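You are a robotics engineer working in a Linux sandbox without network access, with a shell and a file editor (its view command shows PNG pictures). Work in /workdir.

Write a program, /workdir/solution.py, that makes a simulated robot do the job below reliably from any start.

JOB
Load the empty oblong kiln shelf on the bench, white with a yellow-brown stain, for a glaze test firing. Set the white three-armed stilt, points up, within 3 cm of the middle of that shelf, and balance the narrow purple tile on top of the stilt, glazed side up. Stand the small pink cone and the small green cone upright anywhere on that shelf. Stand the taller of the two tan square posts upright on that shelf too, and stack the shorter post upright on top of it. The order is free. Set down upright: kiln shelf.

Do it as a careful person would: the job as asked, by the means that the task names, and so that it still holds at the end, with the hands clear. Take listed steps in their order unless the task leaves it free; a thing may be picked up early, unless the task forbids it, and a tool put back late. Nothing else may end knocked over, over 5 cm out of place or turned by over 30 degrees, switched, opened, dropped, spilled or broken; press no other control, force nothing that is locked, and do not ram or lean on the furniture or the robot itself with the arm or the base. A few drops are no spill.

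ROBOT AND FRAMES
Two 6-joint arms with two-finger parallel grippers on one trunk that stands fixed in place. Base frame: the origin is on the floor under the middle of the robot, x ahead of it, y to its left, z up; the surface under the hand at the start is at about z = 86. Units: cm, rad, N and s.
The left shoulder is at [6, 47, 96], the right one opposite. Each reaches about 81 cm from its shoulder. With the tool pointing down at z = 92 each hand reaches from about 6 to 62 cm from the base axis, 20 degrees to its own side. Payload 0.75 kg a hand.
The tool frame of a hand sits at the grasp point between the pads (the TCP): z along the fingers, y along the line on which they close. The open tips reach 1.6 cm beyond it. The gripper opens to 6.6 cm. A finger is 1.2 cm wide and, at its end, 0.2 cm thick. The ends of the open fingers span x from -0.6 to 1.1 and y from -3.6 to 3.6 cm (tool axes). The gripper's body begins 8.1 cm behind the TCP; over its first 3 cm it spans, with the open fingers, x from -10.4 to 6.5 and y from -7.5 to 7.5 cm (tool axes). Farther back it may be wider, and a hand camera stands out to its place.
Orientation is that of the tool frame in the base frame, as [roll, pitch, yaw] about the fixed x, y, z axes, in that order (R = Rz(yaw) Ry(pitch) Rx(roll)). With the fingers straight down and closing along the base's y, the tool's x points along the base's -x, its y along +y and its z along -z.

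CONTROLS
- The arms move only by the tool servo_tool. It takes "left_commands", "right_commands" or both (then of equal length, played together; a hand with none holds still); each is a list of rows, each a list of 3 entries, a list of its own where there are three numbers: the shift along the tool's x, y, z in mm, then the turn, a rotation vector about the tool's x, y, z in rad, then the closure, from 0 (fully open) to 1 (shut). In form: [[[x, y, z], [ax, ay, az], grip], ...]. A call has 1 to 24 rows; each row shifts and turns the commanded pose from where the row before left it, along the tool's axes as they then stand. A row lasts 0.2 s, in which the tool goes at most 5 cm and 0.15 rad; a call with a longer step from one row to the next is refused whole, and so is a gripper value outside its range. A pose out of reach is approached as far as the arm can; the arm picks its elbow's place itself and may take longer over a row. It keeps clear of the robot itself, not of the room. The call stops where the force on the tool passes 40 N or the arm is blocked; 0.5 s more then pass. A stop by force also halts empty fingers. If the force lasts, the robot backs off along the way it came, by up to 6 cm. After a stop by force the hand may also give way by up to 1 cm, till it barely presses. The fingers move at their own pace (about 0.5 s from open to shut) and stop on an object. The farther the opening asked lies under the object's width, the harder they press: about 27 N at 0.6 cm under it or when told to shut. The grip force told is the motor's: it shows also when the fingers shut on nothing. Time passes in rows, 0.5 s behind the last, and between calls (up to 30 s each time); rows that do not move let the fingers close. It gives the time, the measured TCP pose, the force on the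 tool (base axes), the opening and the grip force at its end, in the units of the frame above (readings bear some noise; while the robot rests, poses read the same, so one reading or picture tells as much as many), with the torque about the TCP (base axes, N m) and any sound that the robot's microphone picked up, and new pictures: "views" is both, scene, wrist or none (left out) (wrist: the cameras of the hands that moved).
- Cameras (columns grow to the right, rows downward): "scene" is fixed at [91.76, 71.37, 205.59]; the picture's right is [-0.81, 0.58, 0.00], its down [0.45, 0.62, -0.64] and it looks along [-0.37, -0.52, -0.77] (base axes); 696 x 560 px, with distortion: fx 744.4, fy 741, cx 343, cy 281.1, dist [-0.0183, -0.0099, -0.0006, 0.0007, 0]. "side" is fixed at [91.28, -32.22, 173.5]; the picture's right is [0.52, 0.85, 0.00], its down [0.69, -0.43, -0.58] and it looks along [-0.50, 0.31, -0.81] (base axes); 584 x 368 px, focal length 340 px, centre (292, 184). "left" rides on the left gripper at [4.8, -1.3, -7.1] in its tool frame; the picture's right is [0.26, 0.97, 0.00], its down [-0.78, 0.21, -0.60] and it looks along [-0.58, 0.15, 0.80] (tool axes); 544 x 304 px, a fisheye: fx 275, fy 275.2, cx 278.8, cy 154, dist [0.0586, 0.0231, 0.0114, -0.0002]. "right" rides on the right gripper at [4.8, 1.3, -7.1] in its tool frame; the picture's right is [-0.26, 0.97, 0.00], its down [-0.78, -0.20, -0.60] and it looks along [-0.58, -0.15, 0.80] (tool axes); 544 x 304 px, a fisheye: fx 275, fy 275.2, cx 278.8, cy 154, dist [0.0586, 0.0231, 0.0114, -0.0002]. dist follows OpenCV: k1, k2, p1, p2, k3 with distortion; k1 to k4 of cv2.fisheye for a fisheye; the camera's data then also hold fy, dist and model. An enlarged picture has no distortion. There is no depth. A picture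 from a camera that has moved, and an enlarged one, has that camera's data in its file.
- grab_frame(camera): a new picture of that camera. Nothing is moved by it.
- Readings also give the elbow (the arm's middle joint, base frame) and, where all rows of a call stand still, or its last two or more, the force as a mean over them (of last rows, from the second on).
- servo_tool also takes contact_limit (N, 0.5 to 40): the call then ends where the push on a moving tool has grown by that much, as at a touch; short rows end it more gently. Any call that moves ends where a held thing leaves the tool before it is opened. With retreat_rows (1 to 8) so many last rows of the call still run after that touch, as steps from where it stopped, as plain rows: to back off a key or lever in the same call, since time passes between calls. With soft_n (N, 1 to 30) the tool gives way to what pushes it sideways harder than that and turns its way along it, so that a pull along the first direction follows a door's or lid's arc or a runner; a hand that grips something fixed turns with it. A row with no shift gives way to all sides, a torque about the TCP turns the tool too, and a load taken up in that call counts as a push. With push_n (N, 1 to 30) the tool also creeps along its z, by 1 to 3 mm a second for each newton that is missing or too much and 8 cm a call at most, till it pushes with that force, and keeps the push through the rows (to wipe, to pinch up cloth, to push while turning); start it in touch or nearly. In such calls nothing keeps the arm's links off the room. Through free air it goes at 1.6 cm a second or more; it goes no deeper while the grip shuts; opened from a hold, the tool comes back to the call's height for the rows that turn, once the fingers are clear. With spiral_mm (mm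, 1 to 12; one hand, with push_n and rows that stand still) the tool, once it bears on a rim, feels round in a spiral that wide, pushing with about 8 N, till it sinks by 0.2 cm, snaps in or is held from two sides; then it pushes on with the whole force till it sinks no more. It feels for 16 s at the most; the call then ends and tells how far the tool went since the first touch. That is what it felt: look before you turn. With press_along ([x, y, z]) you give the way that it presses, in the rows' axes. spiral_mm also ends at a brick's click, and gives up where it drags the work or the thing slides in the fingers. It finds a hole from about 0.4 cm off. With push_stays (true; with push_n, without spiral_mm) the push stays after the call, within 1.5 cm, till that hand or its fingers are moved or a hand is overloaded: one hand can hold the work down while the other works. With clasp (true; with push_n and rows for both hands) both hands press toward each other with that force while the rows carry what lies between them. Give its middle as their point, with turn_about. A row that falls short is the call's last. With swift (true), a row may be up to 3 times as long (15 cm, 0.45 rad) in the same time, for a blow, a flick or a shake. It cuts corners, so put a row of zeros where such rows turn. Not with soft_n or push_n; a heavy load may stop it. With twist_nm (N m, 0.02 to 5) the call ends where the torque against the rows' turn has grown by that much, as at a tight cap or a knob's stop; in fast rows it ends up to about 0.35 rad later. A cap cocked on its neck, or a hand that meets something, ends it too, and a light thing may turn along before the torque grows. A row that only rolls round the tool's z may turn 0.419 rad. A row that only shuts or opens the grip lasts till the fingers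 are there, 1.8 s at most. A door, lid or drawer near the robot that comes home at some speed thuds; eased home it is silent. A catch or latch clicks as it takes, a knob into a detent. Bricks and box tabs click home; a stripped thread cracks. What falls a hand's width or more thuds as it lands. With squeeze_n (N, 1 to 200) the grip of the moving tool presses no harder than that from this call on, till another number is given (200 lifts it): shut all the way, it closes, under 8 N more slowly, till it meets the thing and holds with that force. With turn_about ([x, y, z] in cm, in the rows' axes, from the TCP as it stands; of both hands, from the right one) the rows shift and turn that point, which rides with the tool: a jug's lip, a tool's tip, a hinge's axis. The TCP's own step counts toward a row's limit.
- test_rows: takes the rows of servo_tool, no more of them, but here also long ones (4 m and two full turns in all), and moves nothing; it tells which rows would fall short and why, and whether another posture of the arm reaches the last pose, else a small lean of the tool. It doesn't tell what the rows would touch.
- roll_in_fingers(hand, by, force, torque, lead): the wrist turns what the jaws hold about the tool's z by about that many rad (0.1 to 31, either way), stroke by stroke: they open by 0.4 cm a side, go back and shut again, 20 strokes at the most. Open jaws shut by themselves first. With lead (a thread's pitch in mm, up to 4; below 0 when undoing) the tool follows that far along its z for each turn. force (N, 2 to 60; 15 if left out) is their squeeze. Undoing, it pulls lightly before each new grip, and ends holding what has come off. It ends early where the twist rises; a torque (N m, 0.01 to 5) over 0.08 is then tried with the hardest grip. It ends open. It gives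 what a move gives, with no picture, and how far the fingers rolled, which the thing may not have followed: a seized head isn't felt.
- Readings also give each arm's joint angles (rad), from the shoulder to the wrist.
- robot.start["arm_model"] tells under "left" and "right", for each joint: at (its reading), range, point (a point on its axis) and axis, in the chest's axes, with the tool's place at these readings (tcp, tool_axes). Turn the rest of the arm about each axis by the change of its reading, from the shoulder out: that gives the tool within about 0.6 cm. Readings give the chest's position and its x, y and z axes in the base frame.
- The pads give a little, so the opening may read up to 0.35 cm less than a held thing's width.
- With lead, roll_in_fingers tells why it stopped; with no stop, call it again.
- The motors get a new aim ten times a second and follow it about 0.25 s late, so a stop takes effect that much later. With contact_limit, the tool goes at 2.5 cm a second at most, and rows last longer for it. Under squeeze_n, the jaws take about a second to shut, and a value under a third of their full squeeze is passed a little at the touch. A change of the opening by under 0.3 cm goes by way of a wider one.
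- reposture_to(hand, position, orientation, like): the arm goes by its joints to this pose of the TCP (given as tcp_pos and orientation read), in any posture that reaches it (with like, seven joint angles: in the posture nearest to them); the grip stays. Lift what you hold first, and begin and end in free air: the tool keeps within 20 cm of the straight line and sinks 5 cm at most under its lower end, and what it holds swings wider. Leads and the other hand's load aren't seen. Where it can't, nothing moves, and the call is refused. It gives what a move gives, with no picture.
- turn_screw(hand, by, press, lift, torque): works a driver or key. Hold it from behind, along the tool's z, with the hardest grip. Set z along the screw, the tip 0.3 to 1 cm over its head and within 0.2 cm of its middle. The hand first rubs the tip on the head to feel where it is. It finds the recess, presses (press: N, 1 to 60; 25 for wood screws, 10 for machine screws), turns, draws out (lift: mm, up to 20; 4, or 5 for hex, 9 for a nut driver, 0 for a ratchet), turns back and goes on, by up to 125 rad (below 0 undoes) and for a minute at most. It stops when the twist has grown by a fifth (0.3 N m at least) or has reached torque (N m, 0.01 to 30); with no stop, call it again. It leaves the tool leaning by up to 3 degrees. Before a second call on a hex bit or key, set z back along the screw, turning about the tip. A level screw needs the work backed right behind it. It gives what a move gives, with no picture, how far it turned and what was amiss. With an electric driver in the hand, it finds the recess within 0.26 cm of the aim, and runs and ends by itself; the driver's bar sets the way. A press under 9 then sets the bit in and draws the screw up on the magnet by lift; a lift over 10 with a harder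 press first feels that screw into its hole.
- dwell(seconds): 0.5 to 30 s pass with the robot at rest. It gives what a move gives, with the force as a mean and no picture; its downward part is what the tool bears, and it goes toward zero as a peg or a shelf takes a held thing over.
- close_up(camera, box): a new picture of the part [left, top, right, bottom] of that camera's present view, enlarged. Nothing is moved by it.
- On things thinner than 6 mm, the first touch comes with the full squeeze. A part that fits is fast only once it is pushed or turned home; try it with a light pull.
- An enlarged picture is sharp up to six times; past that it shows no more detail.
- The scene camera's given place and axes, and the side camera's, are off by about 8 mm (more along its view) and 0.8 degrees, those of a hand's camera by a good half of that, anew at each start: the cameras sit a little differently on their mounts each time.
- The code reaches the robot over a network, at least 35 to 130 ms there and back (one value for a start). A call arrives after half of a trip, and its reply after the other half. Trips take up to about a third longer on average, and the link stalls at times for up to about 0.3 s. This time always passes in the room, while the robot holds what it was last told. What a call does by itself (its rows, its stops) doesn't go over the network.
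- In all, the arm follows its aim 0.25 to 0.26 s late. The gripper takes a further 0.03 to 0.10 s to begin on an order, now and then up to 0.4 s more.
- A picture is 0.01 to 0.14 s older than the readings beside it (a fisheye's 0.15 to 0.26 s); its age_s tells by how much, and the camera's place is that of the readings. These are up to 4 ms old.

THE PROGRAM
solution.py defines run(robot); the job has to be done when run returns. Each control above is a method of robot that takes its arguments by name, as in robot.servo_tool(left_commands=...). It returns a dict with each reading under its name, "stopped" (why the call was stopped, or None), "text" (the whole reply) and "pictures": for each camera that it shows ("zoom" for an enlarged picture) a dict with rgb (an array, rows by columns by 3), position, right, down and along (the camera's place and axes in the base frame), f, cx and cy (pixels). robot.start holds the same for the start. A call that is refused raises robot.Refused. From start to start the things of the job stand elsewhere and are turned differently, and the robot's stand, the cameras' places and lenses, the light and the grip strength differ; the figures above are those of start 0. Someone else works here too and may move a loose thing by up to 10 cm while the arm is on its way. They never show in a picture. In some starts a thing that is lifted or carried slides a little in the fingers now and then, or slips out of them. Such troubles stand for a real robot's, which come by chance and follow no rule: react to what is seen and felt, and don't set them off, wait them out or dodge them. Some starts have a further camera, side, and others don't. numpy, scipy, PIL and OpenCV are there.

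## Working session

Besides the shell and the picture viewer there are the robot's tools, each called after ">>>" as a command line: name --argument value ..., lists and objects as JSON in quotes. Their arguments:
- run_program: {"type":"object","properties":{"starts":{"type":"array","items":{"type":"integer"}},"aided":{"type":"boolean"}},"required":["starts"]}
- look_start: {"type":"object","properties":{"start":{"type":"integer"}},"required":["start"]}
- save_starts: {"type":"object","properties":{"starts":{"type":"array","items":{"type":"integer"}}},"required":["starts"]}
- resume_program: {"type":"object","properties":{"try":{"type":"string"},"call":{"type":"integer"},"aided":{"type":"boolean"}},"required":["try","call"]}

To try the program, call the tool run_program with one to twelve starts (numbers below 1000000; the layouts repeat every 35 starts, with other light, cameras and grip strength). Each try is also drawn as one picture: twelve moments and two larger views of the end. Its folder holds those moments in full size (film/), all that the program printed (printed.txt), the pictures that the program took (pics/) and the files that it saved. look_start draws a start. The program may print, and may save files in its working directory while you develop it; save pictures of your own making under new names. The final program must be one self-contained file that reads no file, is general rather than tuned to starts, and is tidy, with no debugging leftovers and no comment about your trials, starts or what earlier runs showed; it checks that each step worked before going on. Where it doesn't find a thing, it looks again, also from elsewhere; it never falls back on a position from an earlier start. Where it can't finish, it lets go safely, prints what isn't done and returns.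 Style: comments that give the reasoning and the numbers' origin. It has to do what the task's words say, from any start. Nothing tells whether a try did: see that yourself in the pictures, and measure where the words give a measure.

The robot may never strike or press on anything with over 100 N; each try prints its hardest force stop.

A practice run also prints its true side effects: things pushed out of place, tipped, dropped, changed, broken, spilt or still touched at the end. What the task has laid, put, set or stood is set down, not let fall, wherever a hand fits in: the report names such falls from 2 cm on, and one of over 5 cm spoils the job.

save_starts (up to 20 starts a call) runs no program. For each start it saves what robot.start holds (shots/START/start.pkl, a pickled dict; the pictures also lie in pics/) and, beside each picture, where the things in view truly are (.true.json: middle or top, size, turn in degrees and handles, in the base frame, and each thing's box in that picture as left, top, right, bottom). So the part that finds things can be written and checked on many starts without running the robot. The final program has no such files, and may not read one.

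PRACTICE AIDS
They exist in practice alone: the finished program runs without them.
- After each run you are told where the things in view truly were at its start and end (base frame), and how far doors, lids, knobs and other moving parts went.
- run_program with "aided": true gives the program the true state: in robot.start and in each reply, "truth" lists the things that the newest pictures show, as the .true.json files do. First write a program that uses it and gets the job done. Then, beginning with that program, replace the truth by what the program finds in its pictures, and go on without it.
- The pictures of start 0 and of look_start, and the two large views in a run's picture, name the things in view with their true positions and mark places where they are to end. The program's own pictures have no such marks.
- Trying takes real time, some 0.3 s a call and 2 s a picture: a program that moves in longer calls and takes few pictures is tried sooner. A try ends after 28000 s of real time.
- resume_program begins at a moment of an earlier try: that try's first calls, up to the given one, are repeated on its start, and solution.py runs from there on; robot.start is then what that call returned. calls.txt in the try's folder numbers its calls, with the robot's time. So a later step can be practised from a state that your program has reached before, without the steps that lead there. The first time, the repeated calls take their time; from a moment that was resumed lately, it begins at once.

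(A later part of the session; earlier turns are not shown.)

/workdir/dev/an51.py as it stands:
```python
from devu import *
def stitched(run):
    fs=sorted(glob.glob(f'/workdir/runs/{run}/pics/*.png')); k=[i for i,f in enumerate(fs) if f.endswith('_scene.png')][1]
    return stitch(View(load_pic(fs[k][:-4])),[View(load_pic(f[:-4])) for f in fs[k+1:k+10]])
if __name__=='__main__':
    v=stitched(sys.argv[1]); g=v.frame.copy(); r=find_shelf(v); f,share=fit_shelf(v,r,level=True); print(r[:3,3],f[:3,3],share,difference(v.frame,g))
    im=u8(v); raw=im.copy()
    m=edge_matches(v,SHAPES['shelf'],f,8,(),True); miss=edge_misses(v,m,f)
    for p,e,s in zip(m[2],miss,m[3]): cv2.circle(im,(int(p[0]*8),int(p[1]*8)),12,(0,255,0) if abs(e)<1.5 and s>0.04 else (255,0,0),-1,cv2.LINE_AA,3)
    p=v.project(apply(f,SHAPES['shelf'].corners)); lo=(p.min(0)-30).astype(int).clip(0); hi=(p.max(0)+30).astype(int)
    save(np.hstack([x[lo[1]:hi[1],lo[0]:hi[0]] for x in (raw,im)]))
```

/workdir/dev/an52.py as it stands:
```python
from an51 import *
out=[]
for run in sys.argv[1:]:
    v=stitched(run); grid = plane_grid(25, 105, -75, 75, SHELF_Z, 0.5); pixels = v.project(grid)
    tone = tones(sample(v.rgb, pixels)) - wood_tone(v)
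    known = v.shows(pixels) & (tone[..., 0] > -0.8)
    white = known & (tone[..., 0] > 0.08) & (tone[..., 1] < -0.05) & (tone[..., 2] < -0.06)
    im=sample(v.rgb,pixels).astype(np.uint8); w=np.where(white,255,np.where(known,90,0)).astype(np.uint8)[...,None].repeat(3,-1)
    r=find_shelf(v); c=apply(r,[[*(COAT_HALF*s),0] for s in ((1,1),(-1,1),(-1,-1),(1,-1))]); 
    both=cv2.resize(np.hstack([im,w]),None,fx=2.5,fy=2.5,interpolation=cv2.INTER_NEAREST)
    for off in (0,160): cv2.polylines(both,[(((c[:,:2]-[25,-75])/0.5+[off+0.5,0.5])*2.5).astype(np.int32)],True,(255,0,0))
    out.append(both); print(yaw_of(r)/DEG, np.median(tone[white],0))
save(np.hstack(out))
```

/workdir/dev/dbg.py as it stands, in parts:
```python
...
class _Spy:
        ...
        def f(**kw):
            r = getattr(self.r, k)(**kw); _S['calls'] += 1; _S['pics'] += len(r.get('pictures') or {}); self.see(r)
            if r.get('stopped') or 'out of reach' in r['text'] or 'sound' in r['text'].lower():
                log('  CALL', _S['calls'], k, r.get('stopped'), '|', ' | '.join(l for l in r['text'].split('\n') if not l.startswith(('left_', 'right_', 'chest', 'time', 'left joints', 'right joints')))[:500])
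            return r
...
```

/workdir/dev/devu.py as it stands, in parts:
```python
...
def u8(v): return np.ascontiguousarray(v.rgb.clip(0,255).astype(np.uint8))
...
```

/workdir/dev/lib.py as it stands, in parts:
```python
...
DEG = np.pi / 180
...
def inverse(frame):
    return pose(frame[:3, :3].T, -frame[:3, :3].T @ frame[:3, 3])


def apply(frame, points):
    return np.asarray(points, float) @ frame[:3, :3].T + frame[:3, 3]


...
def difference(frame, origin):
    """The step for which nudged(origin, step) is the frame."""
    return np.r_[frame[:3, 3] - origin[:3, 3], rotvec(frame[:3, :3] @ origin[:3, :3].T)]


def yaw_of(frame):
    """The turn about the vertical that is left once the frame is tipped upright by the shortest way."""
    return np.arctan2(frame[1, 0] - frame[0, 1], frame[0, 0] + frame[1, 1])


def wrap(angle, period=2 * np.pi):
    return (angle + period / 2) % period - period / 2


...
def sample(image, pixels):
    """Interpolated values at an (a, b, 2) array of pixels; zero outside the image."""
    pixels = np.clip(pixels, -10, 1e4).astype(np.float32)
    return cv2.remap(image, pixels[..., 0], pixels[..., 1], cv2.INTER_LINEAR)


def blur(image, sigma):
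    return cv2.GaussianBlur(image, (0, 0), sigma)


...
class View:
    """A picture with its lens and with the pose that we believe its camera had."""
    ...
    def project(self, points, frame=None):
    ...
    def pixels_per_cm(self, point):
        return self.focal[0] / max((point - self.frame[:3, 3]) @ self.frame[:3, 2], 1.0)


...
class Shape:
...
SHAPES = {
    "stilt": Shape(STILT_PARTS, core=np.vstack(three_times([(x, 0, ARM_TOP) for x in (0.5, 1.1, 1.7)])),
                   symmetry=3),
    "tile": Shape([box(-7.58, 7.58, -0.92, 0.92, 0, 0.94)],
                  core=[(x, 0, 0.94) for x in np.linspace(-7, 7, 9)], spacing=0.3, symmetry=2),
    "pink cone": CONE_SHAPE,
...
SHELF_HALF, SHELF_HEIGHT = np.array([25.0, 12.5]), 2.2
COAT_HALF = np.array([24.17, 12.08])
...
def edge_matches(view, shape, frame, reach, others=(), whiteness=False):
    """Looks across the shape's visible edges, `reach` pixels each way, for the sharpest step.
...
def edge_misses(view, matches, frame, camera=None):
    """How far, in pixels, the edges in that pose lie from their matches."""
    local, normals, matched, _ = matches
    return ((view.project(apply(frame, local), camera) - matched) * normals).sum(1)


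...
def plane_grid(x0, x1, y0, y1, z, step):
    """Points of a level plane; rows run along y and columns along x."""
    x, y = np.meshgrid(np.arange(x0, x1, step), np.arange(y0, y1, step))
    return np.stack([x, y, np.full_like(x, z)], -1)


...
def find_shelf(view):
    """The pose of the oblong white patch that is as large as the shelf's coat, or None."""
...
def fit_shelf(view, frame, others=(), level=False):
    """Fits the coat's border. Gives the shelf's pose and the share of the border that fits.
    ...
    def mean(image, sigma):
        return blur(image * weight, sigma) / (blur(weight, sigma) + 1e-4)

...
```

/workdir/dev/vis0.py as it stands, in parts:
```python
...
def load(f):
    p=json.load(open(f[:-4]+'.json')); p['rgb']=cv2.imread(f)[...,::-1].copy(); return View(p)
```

```bash
cd /workdir; cat dev/p9*.py; ls runs | tail -70 | tr '\n' ' '; df -h /workdir | tail -1
```

```text
# ---------------------------------------------------------------------------
# Planning. Every choice has a cost, about 1 for a mild drawback and infinite for what can't be done.
# ---------------------------------------------------------------------------

Grasp = namedtuple("Grasp", "tool width")                   # the tool's pose in the thing's frame
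Plan = namedtuple("Plan", "cost arm name grasp goal")
# How the fingers lean against a thing's own vertical; the steep ones serve for one that has fallen over.
LEANS = np.array([-35, -25, -12, 0, 10, 20, 28, 35, 41, 46, 50]) * DEG
STEEP_LEANS = np.array([-115, -100, -85, -70, -60, -52, -44, 56, 65, 75, 90, 105, 120]) * DEG
# How far each finger stands off the thing on the way in, and after letting go.
ROOM_TO_PICK, ROOM_TO_LEAVE = 0.8, 0.45
BENCH_SOLID = Shape([box(-50, 150, -150, 150, -20, 0)], spacing=50)
SHELF_SOLID = Shape([box(-25, 25, -12.5, 12.5, 0, SHELF_HEIGHT)], spacing=0.6)
# How high things are carried: the hand strays by 0.3 cm, and a post may slide down in it by 2 cm.
# Other things, which a touch would upset, are passed higher still.
LIFT, EXTRA_LIFT = 2.3, 0.8


@functools.cache
def grasps(name):
    """The ways to hold a thing: tool poses in its frame, widths and costs."""
    if name == "stilt":
        # By an arm. Holding it far out puts the hub beyond the fingers, which adds reach.
        holds = [(*rot([0, 0, k * 120 * DEG])[:2, 0] * r, 0.3, k * 120 * DEG + turn, 1.2, cost)
                 for k in range(3) for r, cost in ((2.1, 0), (2.7, 0.2)) for turn in (0, np.pi)]
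    elif name == "tile":
        # Off the middle, the fingers miss the stilt's points, but the tile's weight twists them.
        holds = [(x, 0, 0.3, turn, 1.9, (x / 4) ** 2) for x in np.arange(-4.8, 4.9, 1.2) for turn in (0, np.pi)]
    elif "cone" in name:
        # By the plate, as the spike would snap.
        holds = [(0, 0, 0.2, k * np.pi / 2, 3.4 if k % 2 else 2.6, 0.2 * (k % 2)) for k in range(4)]
    else:
        # Not below the centre of mass, so that the post hangs straight, with a good length to slide.
        half, _, height = SHAPES[name].corners.max(0)
        holds = [(0, 0, max(height / 2, height - 4), k * np.pi / 2, 2 * half, 0) for k in range(4)]
    tools, widths, costs, leans = [], [], [], [*LEANS, *STEEP_LEANS] if FALLEN[name] else LEANS
    for (x, y, z, heading, width, cost), lean in itertools.product(holds, leans):
        # Leaning lowers one end of the fingertips' edges.
        pinch, turn = [x, y, max(z, 0.2 + 0.48 * min(abs(np.sin(lean)), 0.77))], tool_turn(heading, lean)
        tools.append(pose(turn, pinch - turn @ PINCH))
        widths.append(round(width, 1))
        costs.append(cost)
    if name == "stilt":
        # On its points, its arms are held alike, but from their other face.
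        tools += [STILT_OVER @ tool for tool in tools]
        widths, costs = 2 * widths, 2 * costs
    return np.array(tools), np.array(widths), np.array(costs)


def opening(width, room):
    return round(min(width + 2 * room, OPEN), 1)


def withdrawn(name, frames, tools):
    """The tool drawn off the thing, half back along the fingers and half upward, till it is well above."""
    top = (frames[..., 2, :3] @ SHAPES[name].corners.T).max(-1) + frames[..., 2, 3]
    way = UP - tools[..., :3, 2]
    rise = np.maximum(top + 2.5 - (tools[..., :3, :3] @ PINCH + tools[..., :3, 3])[..., 2], 5.5)
    return poses(tools[..., :3, :3], tools[..., :3, 3] + way * (rise / way[..., 2])[..., None])


def posture_cost(arm, q):
    """Keeps off the joints' ends, off a straight wrist, where the rolls swing wildly, and off a straight
    elbow: below 0.7 rad its friction reads as a force of 40 N and stops the arm."""
    waist, shoulder, elbow, forearm, wrist, roll = np.moveaxis(q, -1, 0)
    inside = ((q > arm.chain.limits[:, 0] + 0.1) & (q < arm.chain.limits[:, 1] - 0.1)).all(-1)
    fine = inside & (np.abs(waist) < 2) & (elbow > 0.68) & (elbow < 2.8) & (np.abs(forearm) < 2.2) & (wrist > 0.25)
    cost = (np.interp(elbow, [0.68, 0.8, 1.15], [7, 1.5, 0]) + np.interp(wrist, [0.25, 0.6], [1.5, 0])
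            + 0.3 * forearm ** 2 + 0.1 * roll ** 2)
    # Where something has gone wrong once, another posture is likelier to do.
    cost += 3 * sum(np.abs(q - mishap).max(-1) < 0.15 for mishap in arm.mishaps)
    return np.where(fine, cost, np.inf)


def pose_cost(arm, tools):
    """The cost of picking or putting with the tool so.

    Leaning beyond -46 or 57 degrees, a camera housing meets the bench unless the fingers are well above it.
    """
    lean = np.arctan2(-tools[..., 2, 0], -tools[..., 2, 2])
    fine = (lean > -62 * DEG) & (lean < 76 * DEG) & (np.abs(tools[..., 2, 1]) < 0.4)
    costs = np.where(fine, 0.5 * ((lean - 0.1) / 0.6) ** 2 + 8 * ((lean < -46 * DEG) | (lean > 57 * DEG)), np.inf)
    costs[fine] += posture_cost(arm, arm.posture(tools[fine]))
    return costs


def gap_between(shape, frames, solids):
    """For each of the shape's poses, roughly the least distance to the solids, up to 4 cm."""
    gaps = np.full(len(frames), 4.0)
    for other, frame in solids:
        relative = inverse(frame) @ frames
        turn, place = relative[:, :3, :3], relative[:, None, :3, 3]
        near = shape.distance((other.middle - place) @ turn)[:, 0] < other.radius + gaps
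        if near.any():
            turn, place = turn[near], place[near]
            gaps[near] = np.min([gaps[near], other.distance(shape.skin @ turn.transpose(0, 2, 1) + place).min(1),
                                 shape.distance((other.skin - place) @ turn).min(1)], 0)
    return gaps


def room(arm, tools, gap, solids, own=3):
    """For each pose of the tool, the least distance of hand and forearm to the solids and the arm itself."""
    hand = hand_shape(gap)
    gaps = gap_between(hand, tools, solids)
    _, elbow, wrist = arm.chain.forward(arm.posture(tools) + arm.offsets)
    shoulder = np.broadcast_to(arm.chain.shoulder, elbow.shape)

    def along(a, b, last=1.0):
        return apply(arm.base, a[:, None] + np.linspace(0, last, 9)[:, None] * (b - a)[:, None])

    forearm = along(elbow, wrist)
    for shape, frame in solids:
        gaps = np.minimum(gaps, shape.distance(apply(inverse(frame), forearm)).min(1) - 3.2)
    # The arm's own parts as rows of balls: the foot, the upper arm and the forearm short of the wrist.
    # Their places are exactly known, so room there counts `own` times as much.
    for balls, radius in ((along(shoulder - 12 * UP, shoulder), 7.5), (along(shoulder, elbow), 4.5),
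                          (along(elbow, wrist, 0.64), 2.2)):
        local = (balls - tools[:, None, :3, 3]) @ tools[:, :3, :3]
        gaps = np.minimum(gaps, own * (hand.distance(local).min(1) - radius))
    return gaps


def tightness(gaps):
    return np.where(gaps > 0.3, np.interp(gaps, [0.3, 0.8, 2.5], [3, 1, 0]), np.inf)


def grounds(world):
    return [(BENCH_SOLID, flat_pose(0, 0, BENCH_Z, 0)), (SHELF_SOLID, world.shelf)]


def clutter(world):
    return [(world.clutter, np.eye(4))]


def access_cost(world, arm, name, frames, tools, gap):
    """The cost of the hand's way between holding the thing in each pose and being drawn off it."""
    # Fingertips that hold a thing very low may touch the ground with it.
    spare = 0.0 if name in world.things else 0.35
    away = withdrawn(name, frames, tools)
    cost = np.where(np.isfinite(posture_cost(arm, arm.posture(away))), 0.0, np.inf)
    for share in (0, 0.2, 0.5, 1):
        some = np.isfinite(cost)
        stage = tools[some] + share * (away[some] - tools[some])
        cost[some] = np.maximum(cost[some], tightness(room(arm, stage, gap, world.solids(name))))
        if share in (0, 1):
            cost[some] += np.where(gap_between(hand_shape(gap), stage, grounds(world)) > -spare, 0, np.inf)
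            # What passes for clutter may be only a stain or a shadow, so it does not rule a way out.
            cost[some] += 3 * (gap_between(hand_shape(gap), stage, clutter(world)) < 0.5)
    return cost


def pick_costs(world, arm, name):
    """What each grasp costs where the thing now is."""
    tools, widths, costs = grasps(name)
    frame = world.things[name]
    costs = costs + pose_cost(arm, frame @ tools)
    for width in np.unique(widths):
        some = np.isfinite(costs) & (widths == width)
        if some.any():
            costs[some] += access_cost(world, arm, name, frame, frame @ tools[some],
                                       opening(width, ROOM_TO_PICK))
    return costs


def on_support(name, goal):
    return name in SUPPORT and goal[2, 3] > SHELF_Z + 0.5 and goal[2, 2] > 0.9


def hover_height(name, goal):
    """How high over its goal a thing arrives."""
    return LIFT + EXTRA_LIFT * on_support(name, goal)


def reach_costs(arm, goals, tools):
    """The cost of the arm's posture for each goal (rows) and grasp (columns)."""
    placed = goals[:, None] @ tools
    placed[..., 2, 3] += 1.0
    return pose_cost(arm, placed)


def all_turns(name, frames, costs):
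    """The poses with all their look-alikes, which differ in where a given hold puts the hand."""
    return (frames[:, None] @ look_alikes(name)).reshape(-1, 4, 4), np.repeat(costs, SHAPES[name].symmetry)


def spread_out(world, name, points, yaws):
    """Poses at those points that leave room round the thing, and the cost of their crowding."""
    nearest = np.full(len(points), 20.0)
    for shape, frame in world.solids(name):
        offsets = points[:, None, :2] - apply(frame, shape.skin)[:, :2]
        nearest = np.minimum(nearest, np.linalg.norm(offsets, axis=-1).min(1))
    free = nearest - np.linalg.norm(SHAPES[name].corners[:, :2], axis=1).max()
    frames = poses(turns(2, yaws), points[free > 1.5, None]).reshape(-1, 4, 4)
    return frames, np.repeat(np.interp(free[free > 1.5], [1.5, 4, 9], [3, 1, 0]), len(yaws))


def goals_for(world, name):
    """The poses in which a thing may end, and their costs."""
    if name in SUPPORT:
        frames = world.things[SUPPORT[name]] @ SEATS[name]
        return frames, np.zeros(len(frames))
    yaws = np.arange(0, 360 / SHAPES[name].symmetry, 15) * DEG
    if name == "stilt":
        # Up to 1.6 of the 3 cm allowed may be spent on reach; the rest is left for errors.
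        spots = np.vstack([[0, 0, SHELF_HEIGHT], ring(0.8, SHELF_HEIGHT, 8), ring(1.6, SHELF_HEIGHT, 12)])
        frames, costs = spread_out(world, name, apply(world.shelf, spots), yaws)
        return frames, costs + 0.6 * ((frames[:, :2, 3] - world.shelf[:2, 3]) ** 2).sum(1)
    # Well inside the rim, and outside the circle that the tile may sweep round the middle.
    spots = plane_grid(-21, 21.1, -8.75, 8.8, SHELF_HEIGHT, 1.75).reshape(-1, 3)
    frames, costs = spread_out(world, name, apply(world.shelf, spots[np.abs(spots[:, 0]) > 12]), yaws)
    local = np.abs(apply(inverse(world.shelf), frames[:, :3, 3]))
    costs += np.interp((SHELF_HALF - local[:, :2]).min(1), [3.5, 5.5], [0.5, 0])
    return frames, costs + np.interp(local[:, 0], [12, 16], [1, 0])


def follow_up_costs(world, arms, name, goals):
    """For each goal of the stilt or the tall post, the cost of then setting its load on it."""
    load = next((load for load in SUPPORT if SUPPORT[load] == name), None)
    if load is None:
        return np.zeros(len(goals))
    (tools, widths, plain), (seats, _) = grasps(load), all_turns(load, SEATS[load], 0)
    hand, seated = hand_shape(opening(widths[0], ROOM_TO_LEAVE)), (seats[:, None] @ tools).reshape(-1, 4, 4)
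    fit = tightness(gap_between(hand, seated, [(SHAPES[name], UPRIGHT)])).reshape(len(seats), -1)
    best = np.full(len(goals), 30.0)
    for arm in arms:
        # A grasp that can't be had now can still be had by setting the load down on the way.
        costs = np.minimum(pick_costs(world, arm, load), plain + 6) if world.knows(load) else plain
        for seat, tight in zip(seats, fit):
            some = np.isfinite(tight + costs)
            best = np.minimum(best, (reach_costs(arm, goals @ seat, tools[some]) + (tight + costs)[some]).min(1))
    return best - best.min()


def level_routes(start, end):
    """The thing's poses, about 1.5 cm or 8 degrees apart, along the straight way and along bows beside it."""
    a, b = start[:3, 3], end[:3, 3]
    length = np.linalg.norm((b - a)[:2])
    across = np.cross(UP, b - a) / (length + 1e-6)
    turn = wrap(yaw_of(end @ inverse(start)))
    bows = [(0, 0)] + list(itertools.product((-8, 8, -16, 16), (0, -0.7, 0.7))) * int(length > 8)
    # The roll joint may allow only the long way round.
    for total in (turn, turn - 2 * np.pi * np.sign(turn)):
        tilt = rotvec(rot([0, 0, -total]) @ end[:3, :3] @ start[:3, :3].T)
        share = np.linspace(0, 1, int(max(length / 1.3, np.hypot(total, np.linalg.norm(tilt)) / 0.14)) + 3)
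        turned = turns(2, total * share) @ Rotation.from_rotvec(np.outer(share, tilt)).as_matrix() @ start[:3, :3]
        for width, skew in bows:
            aside = width * (np.sin(np.pi * share) + skew / 2 * np.sin(2 * np.pi * share))
            yield poses(turned, a + np.outer(share, b - a) + np.outer(aside, across))


def drivable(arm, q):
    """Whether the arm can go along those postures without stretching more than at their ends."""
    return (q[:, 2].min() > min(q[[0, -1], 2].min(), 0.8) - 0.04 and q[:, 4].min() > 0.2
            and np.abs(np.diff(q, axis=0)).max() < 0.5
            and ((q > arm.chain.limits[:, 0] + 0.06) & (q < arm.chain.limits[:, 1] - 0.06)).all())


def margins(frames, end_gaps, margin):
    """The room that a path must keep: the margin, or less near its ends, which are as tight as they are.

    The gaps have a row for each end and a column for each kind of obstacle.
    """
    away = np.linalg.norm(frames[:, None, :2, 3] - frames[[0, -1], :2, 3], axis=-1, keepdims=True)
    return np.minimum((end_gaps - 0.15 + 0.08 * away).min(1), margin)


def carry_path(world, arm, name, grasp, start, goal):
    """The poses through which a lifted thing is carried to just over its goal, and what that way costs.

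    It keeps as low as all else allows, so that a thing that slips has little way to fall.
    """
    end, shape = shifted(goal, hover_height(name, goal) * UP), SHAPES[name]
    solids = world.solids(name) + grounds(world)

    def gaps(frames):
        tools, sagged = frames @ grasp.tool, poses(frames[:, :3, :3], frames[:, :3, 3] - EXTRA_LIFT * UP)
        known = [gap_between(shape, frames, solids), gap_between(shape, sagged, world.solids(name)),
                 room(arm, tools, grasp.width, solids)]
        # The clutter's height has a centimetre to spare in it.
        raised = poses(frames[:, :3, :3], frames[:, :3, 3] + 1.0 * UP)
        unknown = [gap_between(shape, raised, clutter(world)),
                   gap_between(hand_shape(grasp.width), raised @ grasp.tool, clutter(world))]
        return np.c_[np.min(known, 0), np.min(unknown, 0)]

    end_gaps, best = gaps(np.array([start, end])), (None, np.inf)
    for frames in level_routes(start, end):
        run = np.r_[0, np.cumsum(np.linalg.norm(np.diff(frames[:, :2, 3], axis=0), axis=1))]
        detour = 0.04 * (run[-1] - np.linalg.norm((end - start)[:2, 3]))
        if detour > best[1] - 0.3 or not drivable(arm, arm.posture(frames @ grasp.tool)):
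            continue
        need, blocked = margins(frames, end_gaps, LIFT - 0.15), np.ones(len(frames), bool)
        for height in BENCH_Z + LIFT + np.array([0, 1.2, 2.2, 3.4, 4.6, 6, 7.5, 9.6, 11.5, 13.6, 16, 19, 23]):
            if blocked.any():
                frames[blocked, 2, 3] = height
                blocked[blocked] = (gaps(frames[blocked]) < need[blocked]).any(1)
        # Steps in height become steep ramps, and the ends are joined straight up and down.
        frames[[0, -1], 2, 3] = start[2, 3], end[2, 3]
        frames[:, 2, 3] = (frames[:, 2, 3] - 2 * np.abs(run - run[:, None])).max(1)
        frames = np.concatenate([np.linspace(start, frames[0], 4), frames[1:-1], np.linspace(frames[-1], end, 4)])
        over = (frames[:, 2, 3] - SHELF_Z - LIFT).clip(0)
        cost = detour + 0.012 * over.sum() + 0.15 * max(over.max() - over[[0, -1]].max(), 0)
        if not blocked.any() and cost < best[1] and drivable(arm, arm.posture(frames @ grasp.tool)):
            best = (frames, cost)
    return best


def split_at_climbs(frames):
    """The path in legs that end where it has just risen to cross something."""
    legs, first, heights = [], 0, frames[:, 2, 3]
    for i in range(1, len(frames) - 1):
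        onward = np.linalg.norm((frames[-1] - frames[i])[:2, 3])
        if heights[i] > heights[first:i].min() + 0.9 and heights[i + 1] < heights[i] + 0.1 and onward > 1:
            legs.append(frames[first:i + 1])
            first = i
    return legs + [frames[first:]]


def best_put(world, arm, name, start, holds, goals):
    """The cheapest plan to take a lifted thing from the start to one of the goals with one of the holds."""
    (tools, widths, hold_costs), (frames, goal_costs) = holds, all_turns(name, *goals)
    usable = np.isfinite(hold_costs)
    tools, widths, hold_costs = tools[usable], widths[usable], hold_costs[usable]
    way = np.linalg.norm(frames[:, :3, 3] - start[:3, 3], axis=1)
    costs = (goal_costs + 0.03 * way)[:, None] + hold_costs + reach_costs(arm, frames, tools)
    order = np.argsort(costs, axis=None)[:min(np.isfinite(costs).sum(), 1500)]
    best, tried = Plan(np.inf, arm, name, None, None), np.zeros(len(tools))
    # Collisions are dear to test, so the choices are tested in batches, the cheapest first.
    for first in range(0, len(order), 150):
        goal, hold = np.unravel_index(order[first:first + 150], costs.shape)
        total = costs[goal, hold]
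        if total[0] > best.cost - 0.5:
            break
        for width in np.unique(widths[hold]):
            some = widths[hold] == width
            total[some] += access_cost(world, arm, name, frames[goal[some]], frames[goal[some]] @ tools[hold[some]],
                                       opening(width, ROOM_TO_LEAVE))
        for i in np.argsort(total):
            # A hold that has been tried twice would do little better with another goal.
            if total[i] < best.cost - 0.5 and tried[hold[i]] < max(2, 8 // len(tools)) and tried.sum() < 12:
                tried[hold[i]] += 1
                grasp = Grasp(tools[hold[i]], widths[hold[i]])
                cost = total[i] + carry_path(world, arm, name, grasp, start, frames[goal[i]])[1]
                if cost < best.cost:
                    best = Plan(cost, arm, name, grasp, frames[goal[i]])
    return best


def plan_move(world, arms, name, goals):
    """The cheapest plan for a thing that is yet to be picked up."""
    tools, widths, _ = grasps(name)
    start = shifted(world.things[name], LIFT * UP)
    return min((best_put(world, arm, name, start, (tools, widths, pick_costs(world, arm, name)), goals)
                for arm in arms), key=lambda plan: plan.cost)


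def spare_goals(world, name, rests):
    """Poses of those kinds on free bench before the shelves, where a thing can wait for another grasp."""
    size = SHAPES[name].radius
    points = plane_grid(25.5 + size / 2, 50 - size, -48, 48, BENCH_Z, 4).reshape(-1, 3)
    points = points[(world.clutter.distance(points) > size + 2) & ~world.on_shelf(points, -size - 2)]
    frames, costs = [], []
    for rest in rests:
        yaws = np.arange(0, 360 / SHAPES[name].symmetry, 30) if abs(rest[2, 2]) > 0.9 else np.arange(0, 360, 45)
        flat, crowding = spread_out(world, name, points, yaws * DEG)
        frames.append(flat @ rest)
        costs.append(crowding + 3 * (1 - rest[2, 2]))
    return np.concatenate(frames), np.concatenate(costs)


def waiting_goals(world, name, start):
    """Spare poses for a thing that is now so. One that has fallen over may stay so, and only be turned."""
    return spare_goals(world, name, [UPRIGHT] + [nearest_rest(name, start)] * bool(fallen(start)))


def relay_goals(world, arms, name, start, goals):
    """The spare poses, each with the cost of going on from there to one of the goals."""
    frames, costs = waiting_goals(world, name, start)
    (tools, _, plain), (ends, end_costs) = grasps(name), all_turns(name, *goals)
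    onward = np.full(len(frames), np.inf)
    for arm in arms:
        finish = (reach_costs(arm, ends, tools) + end_costs[:, None]).min(0) + plain
        some = np.isfinite(finish)
        onward = np.minimum(onward, (reach_costs(arm, frames, tools[some]) + finish[some]).min(1, initial=np.inf))
    return frames, costs + onward


def plan_thing(world, arms, name, start, move):
    """A plan that takes the thing to its goal or, if that is much dearer, to a place on the way.

    `move` gives the cheapest plan for some goals.
    """
    if name in TILTED and fallen(start):
        goals = spare_goals(world, name, TILTED[name])
    elif name in SUPPORT and not world.done(SUPPORT[name]):
        return move(waiting_goals(world, name, start))
    else:
        frames, costs = goals_for(world, name)
        goals = frames, costs + follow_up_costs(world, arms, name, frames)
    plan = move(goals)
    if plan.cost > 8 and len(goals[0]):
        relay = move(relay_goals(world, arms, name, start, goals))
        if relay.cost < plan.cost:
            later = copy.copy(world)
            later.things = {**world.things, name: relay.goal}
            if plan_move(later, arms, name, goals).cost + 4 < plan.cost:
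                return relay
    return plan


def between(first, last):
    return np.linspace(first, last, int(np.abs(last - first).max() / 0.04) + 2)


def ways_up(arm, q):
    """Ways to raise the hand from a posture, the plainest first."""
    tool = arm.tool(q)
    # Swinging the shoulder back works from any posture, but it also moves the hand outward.
    ways = [q[None]] + [between(q, q - angle * np.eye(6)[1]) for angle in (0.12, 0.25, 0.45)]
    for way, length in itertools.product((UP - tool[:3, 2], UP, -tool[:3, 2]), (7, 14)):
        line = arm.posture(np.linspace(tool, shifted(tool, length * way / np.linalg.norm(way)), 10))
        ways += [line] * bool(drivable(arm, line))
    return ways


def free_path(world, arm, goal):
    """Postures, leg by leg, that take the empty hand to the goal posture; None if all ways are shut."""
    solids = world.solids() + grounds(world) + clutter(world)
    outs, ins = ways_up(arm, arm.q), ways_up(arm, goal)
    # A way that lacks some of the 3 cm of room, or a little near a tight end, is the last resort.
    best = (0.55, None)
    for first, last in sorted(itertools.product(range(len(outs)), range(len(ins))), key=sum):
        legs = [outs[first], between(outs[first][-1], ins[last][-1]), ins[last][::-1]]
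        tools = arm.tool(np.concatenate(legs))
        gaps = room(arm, tools, round(arm.gap, 1), solids, own=10)[:, None]
        need = margins(tools, gaps[[0, -1]], 3.0)
        lack = ((need - gaps) / np.maximum(need, 0.5)).max()
        if lack < best[0]:
            best = (lack, [leg for leg in legs if len(leg) > 1])
        if lack <= 0:
            break
    return best[1]


def viewpoint(world, arms, point, earlier):
    """The arm and posture that best see the point, from another side than the earlier cameras' places."""
    turn = tool_turn(np.arange(0, 360, 30)[:, None] * DEG, np.array([0, 20, 40]) * DEG).reshape(-1, 3, 3)
    # A point here in the tool frame shows between the open fingers, 24 cm from the camera.
    tools = poses(turn, point - turn @ [-5, 0, 15])
    best = (np.inf, None, None)
    for arm in arms:
        q, eyes = arm.posture(tools), (tools @ arm.given_mount)[:, :3, 3]
        cost = posture_cost(arm, q) + tightness(room(arm, tools, OPEN, world.solids() + grounds(world)) - 1.5)
        cost += 5 * np.array([hidden_by(world.solids(*world.lost), eye, point[None] + UP)[0] for eye in eyes])
        cost += 0.2 * (eyes[:, 2].max() - eyes[:, 2])
        for other in earlier:
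            cost += 3 * (np.linalg.norm(eyes - other, axis=1) < 15)
        if cost.min() < best[0]:
            best = (cost.min(), arm, q[cost.argmin()])
    return best[1:]


014_start1222 014_start1259 014_start1296 014_start1333 014_start1370 014_start1407 015_start1444 015_start1481 015_start1518 015_start1555 015_start1592 015_start1629 015_start1666 015_start1703 015_start1740 015_start1777 015_start1814 015_start1851 016_start1592 017_start1814 018_start1592 018_start1814 018_start1888 018_start1925 018_start1962 018_start1999 018_start2036 018_start2073 018_start2110 018_start2147 018_start2184 018_start2221 019_start1000 019_start1037 019_start1074 019_start1111 020_start1037 021_start1148 021_start1185 021_start1222 021_start1259 021_start1296 022_start1148 022_start1222 023_start1888 023_start2073 023_start2147 023_start2258 023_start2295 023_start2332 023_start2369 023_start2406 023_start2443 023_start2480 024_start1037 024_start1074 024_start1148 024_start1185 025_start2517 025_start2554 025_start2591 025_start2628 025_start2665 025_start2702 025_start2739 025_start2776 025_start2813 025_start2850 025_start2887 025_start2924 /dev/vda        252G  9.1G   73G  12% /
```

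```bash
cd /workdir/dev; mkdir -p st; cat > an53.py <<'E'
from an51 import *
import os
for d in sorted(glob.glob('/workdir/runs/0[12][0-9]_start*')):
    run=os.path.basename(d); s=run.split('start')[1]
    if os.path.exists(f'st/{s}.pkl') or run<'012': continue
    try: v=stitched(run)
    except Exception as e: print(run,e); continue
    pickle.dump(dict(run=run,rgb=cv2.imencode('.png',u8(v))[1],usable=np.packbits(v.usable),frame=v.frame,focal=v.focal,centre=v.centre),open(f'st/{s}.pkl','wb'))
E
OMP_NUM_THREADS=1 timeout 550 python an53.py; ls st | wc -l
```

```text
58
```

```bash
cd /workdir/dev; cat > an54.py <<'E'
from devu import *
import os
def load_st(s):
    d=pickle.load(open(f'/workdir/dev/st/{s}.pkl','rb')); v=View.__new__(View)
    v.rgb=cv2.imdecode(d['rgb'],1).astype(np.float32); v.size=np.array(v.rgb.shape[1::-1]); v.smooth=blur(v.rgb,0.8)
    v.usable=np.unpackbits(d['usable'])[:v.size.prod()].reshape(v.rgb.shape[:2])>0
    v.frame,v.focal,v.centre,v.lens,v.dist,v.wood=d['frame'],d['focal'],d['centre'],None,None,None
    return v
STARTS=sorted(int(f[:-4]) for f in os.listdir('/workdir/dev/st'))
def sides(v,f):
    sc=v.pixels_per_cm(f[:3,3]); m=edge_matches(v,SHAPES['shelf'],f,max(0.25*sc,3),(),True); e=edge_misses(v,m,f)
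    ok=(np.abs(e)<max(0.15*sc,1))&(m[3]>0.04); L=m[0]
    side=np.where(np.abs(np.abs(L[:,0])-COAT_HALF[0])<1e-3,np.where(L[:,0]>0,0,1),np.where(L[:,1]>0,2,3))
    inner=sample(v.smooth,(m[2]-3*m[1])[None])[0]; outer=sample(v.smooth,(m[2]+3*m[1])[None])[0]
    coat=np.median(sample(v.smooth,v.project(apply(f,plane_grid(-22,22,-10,10,SHELF_HEIGHT,1))))[...,2])
    return [(int((side==k).sum()),round(float(ok[side==k].mean()),2) if (side==k).any() else 0,round(float(np.median(inner[side==k,2])/coat),2) if (side==k).any() else 0) for k in range(4)]
if __name__=='__main__':
  for s in (map(int,sys.argv[1:]) if sys.argv[1:] else STARTS):
    v=load_st(s); g=v.frame.copy(); r=find_shelf(v); f,share=fit_shelf(v,r,level=True)
    d=difference(v.frame,g); e=apply(inverse(f),r[:3,3])
    print(s,s%35,'rough',e[:2],'%.1f'%(wrap(yaw_of(r)-yaw_of(f))/DEG),'share %.2f'%share,'dz %.1f'%d[2],d[3:5]/DEG,*['%d/%.2f/%.2f'%x for x in sides(v,f)],flush=True)
E
OMP_NUM_THREADS=1 timeout 550 python an54.py
```

```text
105 0 rough [0.93 0.3 ] 1.4 share 1.00 dz -1.4 [ 0.18 -0.05] 40/1.00/1.00 40/1.00/0.96 81/1.00/1.05 81/1.00/0.98
142 2 rough [ 0.1 -0.1] 1.7 share 1.00 dz 1.5 [ 0.61 -0.07] 40/1.00/0.98 40/1.00/1.02 81/1.00/1.03 81/1.00/0.99
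216 6 rough [ 0.13 -0.04] 0.6 share 1.00 dz 1.7 [-0.79 -1.36] 40/1.00/0.96 40/1.00/1.00 81/1.00/1.04 81/1.00/0.99
253 8 rough [-0.33 -0.14] -0.5 share 1.00 dz -0.2 [ 0.16 -0.14] 40/1.00/0.99 40/1.00/0.96 81/1.00/1.01 81/1.00/1.00
364 14 rough [0.19 0.08] 0.5 share 1.00 dz -0.1 [-0.05  0.03] 27/1.00/0.91 40/1.00/0.98 81/1.00/1.01 66/1.00/0.98
1000 20 rough [-0.29  1.02] -0.3 share 1.00 dz -1.8 [ 1.41 -0.07] 40/1.00/0.99 40/1.00/0.96 81/1.00/1.04 81/1.00/0.99
1037 22 rough [-0.34  0.72] 1.2 share 1.00 dz -0.8 [-0.91 -0.46] 40/1.00/0.92 40/1.00/0.98 81/1.00/1.04 81/1.00/0.99
1074 24 rough [-0.65 -0.33] -0.6 share 1.00 dz 1.0 [ 0.13 -1.15] 40/1.00/1.01 40/1.00/0.96 81/1.00/1.03 81/1.00/0.98
1111 26 rough [0.2  0.09] -0.7 share 1.00 dz -0.3 [ 0.3  -0.09] 40/1.00/1.01 40/1.00/0.94 81/1.00/1.03 81/1.00/0.99
1148 28 rough [0.44 0.19] -0.5 share 1.00 dz -0.0 [-0.38  0.59] 40/1.00/0.97 40/1.00/1.01 81/1.00/1.03 81/1.00/1.00
1185 30 rough [ 0.22 -0.21] 0.5 share 1.00 dz 0.6 [ 0.16 -0.13] 28/1.00/0.91 40/1.00/0.96 81/1.00/1.02 61/1.00/0.99
1222 32 rough [-0.8  -0.36] -0.3 share 1.00 dz -0.9 [-0.15 -0.31] 40/1.00/0.93 40/1.00/1.06 81/1.00/1.05 81/1.00/1.01
1259 34 rough [0.55 0.66] -0.4 share 1.00 dz -0.9 [-0.71 -0.22] 40/1.00/0.99 40/1.00/0.94 81/1.00/1.02 81/1.00/0.98
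1296 1 rough [-0.32 -0.61] 1.3 share 1.00 dz 1.3 [-0.37 -0.2 ] 40/1.00/0.96 40/1.00/0.93 81/1.00/1.02 81/1.00/1.00
1333 3 rough [-0.35 -0.11] -1.5 share 1.00 dz 0.1 [-0.07  0.75] 40/1.00/1.01 40/1.00/0.94 81/1.00/1.05 81/1.00/0.99
1370 5 rough [1.11 1.05] -1.6 share 1.00 dz -0.6 [-0.27 -1.24] 40/1.00/0.97 40/1.00/0.99 81/1.00/1.03 81/1.00/0.98
1407 7 rough [-0.34  0.04] 0.2 share 1.00 dz -0.0 [ 0.31 -0.22] 40/1.00/1.02 40/1.00/0.95 81/1.00/1.03 81/1.00/1.00
1444 9 rough [0.64 0.38] -0.4 share 1.00 dz -0.5 [-0.05  0.36] 40/1.00/0.98 40/1.00/1.01 81/1.00/1.04 81/1.00/0.98
1481 11 rough [-0.32  0.1 ] -0.4 share 1.00 dz 1.2 [-0.95  0.12] 40/1.00/1.01 40/1.00/0.99 81/1.00/1.04 81/1.00/0.98
1518 13 rough [ 3.23 -0.22] -0.9 share 1.00 dz -0.9 [-0.85 -0.11] 40/1.00/1.00 40/1.00/0.97 81/1.00/1.03 81/1.00/0.98
1555 15 rough [0.54 0.29] -0.1 share 1.00 dz 0.7 [ 0.12 -0.04] 40/1.00/0.92 40/1.00/1.01 81/1.00/1.04 81/1.00/0.98
1592 17 rough [0.62 1.43] 0.7 share 1.00 dz -0.9 [-0.37 -0.34] 40/1.00/0.96 40/1.00/0.99 81/1.00/1.03 81/1.00/0.99
1629 19 rough [-1.2  -1.08] 0.4 share 1.00 dz 0.8 [0.49 0.26] 40/1.00/0.98 40/1.00/0.96 81/1.00/1.03 81/1.00/0.99
1666 21 rough [1.27 0.02] -1.5 share 1.00 dz 2.0 [-0.06  0.38] 12/1.00/0.91 40/1.00/1.06 81/1.00/1.03 75/1.00/0.98
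1703 23 rough [0.65 0.42] 0.4 share 1.00 dz -1.3 [0.13 0.72] 40/1.00/1.00 40/1.00/0.97 81/1.00/1.04 81/1.00/0.98
1740 25 rough [-0.12  0.2 ] -1.4 share 1.00 dz -0.4 [0.48 0.81] 40/1.00/0.93 40/1.00/1.01 81/1.00/1.03 81/1.00/0.99
1777 27 rough [-1.13 -0.92] -0.2 share 1.00 dz 1.4 [0.37 0.9 ] 40/1.00/0.99 40/1.00/1.00 81/1.00/1.03 81/1.00/0.98
1814 29 rough [1.79 0.53] 0.3 share 1.00 dz -0.3 [-1.    0.53] 40/1.00/1.00 40/1.00/0.96 81/1.00/1.04 81/1.00/0.98
1851 31 rough [ 0.18 -0.97] 0.7 share 1.00 dz 1.5 [0.35 0.03] 40/1.00/0.93 40/1.00/1.00 81/1.00/1.02 81/1.00/1.02
1888 33 rough [-1.14 -0.74] 1.9 share 1.00 dz 1.2 [-0.23  0.95] 40/1.00/1.00 40/1.00/0.94 81/1.00/1.02 81/1.00/0.98
1925 0 rough [0.27 0.  ] -1.4 share 1.00 dz -0.4 [ 0.69 -0.59] 40/1.00/1.01 40/1.00/0.94 81/1.00/1.04 81/1.00/0.97
1962 2 rough [-0.71  0.21] 1.9 share 1.00 dz -0.6 [-0.03 -0.19] 40/1.00/0.94 40/1.00/1.01 81/1.00/1.04 81/1.00/0.97
1999 4 rough [1.03 0.41] 0.7 share 1.00 dz -1.0 [-0.06 -0.41] 40/1.00/0.99 40/1.00/0.92 81/1.00/1.00 81/1.00/0.98
2036 6 rough [-0.54 -0.2 ] -0.5 share 1.00 dz 1.1 [-0.2 -0.8] 40/1.00/0.97 40/1.00/1.01 81/1.00/1.03 81/1.00/0.99
2073 8 rough [ 0.12 -0.09] -0.6 share 1.00 dz -1.1 [0.41 0.43] 40/1.00/0.98 40/1.00/0.96 81/1.00/1.02 81/1.00/0.99
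2110 10 rough [-1.92 -0.79] 1.0 share 1.00 dz 1.4 [0.19 0.42] 40/1.00/1.00 40/1.00/0.97 81/1.00/1.04 81/1.00/0.98
2147 12 rough [0.31 0.14] -1.5 share 0.86 dz 0.3 [0.01 0.14] 40/1.00/0.98 40/0.53/0.90 81/0.83/1.03 81/1.00/0.99
2184 14 rough [-0.16  0.1 ] 1.1 share 1.00 dz -0.3 [0.19 0.49] 34/1.00/0.88 40/1.00/1.00 81/1.00/1.01 73/1.00/0.99
2221 16 rough [ 0.25 -0.1 ] 0.3 share 1.00 dz 0.4 [-0.15 -0.27] 40/1.00/0.96 40/1.00/0.98 81/1.00/1.03 81/1.00/0.99
2258 18 rough [0.95 1.01] 0.6 share 1.00 dz -0.5 [-0.33 -0.39] 40/1.00/0.97 40/1.00/0.99 81/1.00/1.03 81/1.00/1.00
2295 20 rough [ 2.33 -0.36] -0.4 share 1.00 dz 0.5 [-0.61 -0.13] 40/1.00/0.99 40/1.00/1.00 81/1.00/1.04 81/1.00/0.98
2332 22 rough [ 2.33 -0.85] 1.2 share 1.00 dz 0.5 [-1.12  0.93] 0/0.00/0.00 40/1.00/1.00 81/1.00/1.02 58/1.00/0.98
2369 24 rough [-0.22  0.41] 0.3 share 1.00 dz -0.3 [0.21 0.33] 25/1.00/0.90 40/1.00/0.95 81/1.00/1.03 44/1.00/0.98
2406 26 rough [-0.19  0.23] -1.1 share 1.00 dz 0.1 [ 0.41 -0.49] 40/1.00/1.02 40/1.00/0.95 81/1.00/1.03 81/1.00/0.99
2443 28 rough [ 3.55 -0.47] -1.0 share 1.00 dz 0.1 [-0.94  0.41] 40/1.00/0.97 40/1.00/1.01 81/1.00/1.04 81/1.00/0.99
2480 30 rough [-0.66  0.71] 0.2 share 1.00 dz -0.3 [ 0.17 -0.56] 26/1.00/0.89 40/1.00/0.98 81/1.00/1.03 61/1.00/0.98
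2517 32 rough [-0.33 -0.07] 0.5 share 1.00 dz -0.3 [0.03 0.12] 31/1.00/0.91 40/1.00/1.05 81/1.00/1.04 76/1.00/0.98
2554 34 rough [ 1.28 -0.27] -0.1 share 0.99 dz 1.4 [ 0.21 -0.68] 40/1.00/0.62 40/1.00/1.00 81/0.99/1.00 81/0.99/0.97
2591 1 rough [0.46 0.12] -1.7 share 1.00 dz -0.5 [-0.14  0.19] 40/1.00/1.01 40/1.00/0.91 81/1.00/1.02 81/1.00/0.99
2628 3 rough [ 0.17 -0.08] 1.5 share 1.00 dz 0.6 [-0.36 -0.47] 40/1.00/1.00 40/1.00/0.96 81/1.00/1.03 81/1.00/0.99
2665 5 rough [-0.06  0.03] 1.3 share 1.00 dz -0.8 [0.33 0.15] 40/1.00/0.96 40/1.00/0.99 81/1.00/1.04 81/1.00/0.98
2702 7 rough [-0.23  0.79] 1.0 share 1.00 dz -0.5 [0.03 0.02] 40/1.00/0.91 40/1.00/0.95 81/1.00/1.02 81/1.00/0.99
2739 9 rough [0.57 0.09] -1.1 share 1.00 dz -0.4 [-0.05  0.45] 40/1.00/0.99 40/1.00/0.98 81/1.00/1.05 81/1.00/0.99
2776 11 rough [0.61 0.46] -0.8 share 1.00 dz -1.3 [ 0.45 -0.07] 40/1.00/1.01 40/1.00/0.94 81/1.00/1.05 81/1.00/0.98
2813 13 rough [-0.54  0.21] 1.2 share 1.00 dz 0.0 [ 0.34 -0.85] 40/1.00/1.00 40/1.00/0.98 81/1.00/1.03 81/1.00/0.99
2850 15 rough [-0.1  -0.15] 1.3 share 1.00 dz 0.5 [-0.17 -0.1 ] 40/1.00/1.00 40/1.00/0.98 81/1.00/1.06 81/1.00/0.98
2887 17 rough [-0.53 -1.12] -1.2 share 1.00 dz -1.2 [0.74 1.27] 34/1.00/0.97 40/1.00/0.94 81/1.00/1.04 77/1.00/0.99
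2924 19 rough [0.01 0.73] -0.3 share 1.00 dz -1.4 [-0.26  0.11] 40/1.00/0.93 40/1.00/0.96 81/1.00/1.02 81/1.00/0.99
```

```bash
cd /workdir/dev; OMP_NUM_THREADS=1 timeout 200 python an52.py 015_start1518 023_start2443 023_start2332
```

```text
93.0 [ 0.26 -0.09 -0.13]
87.0 [ 0.27 -0.09 -0.12]
81.0 [ 0.29 -0.11 -0.14]
```

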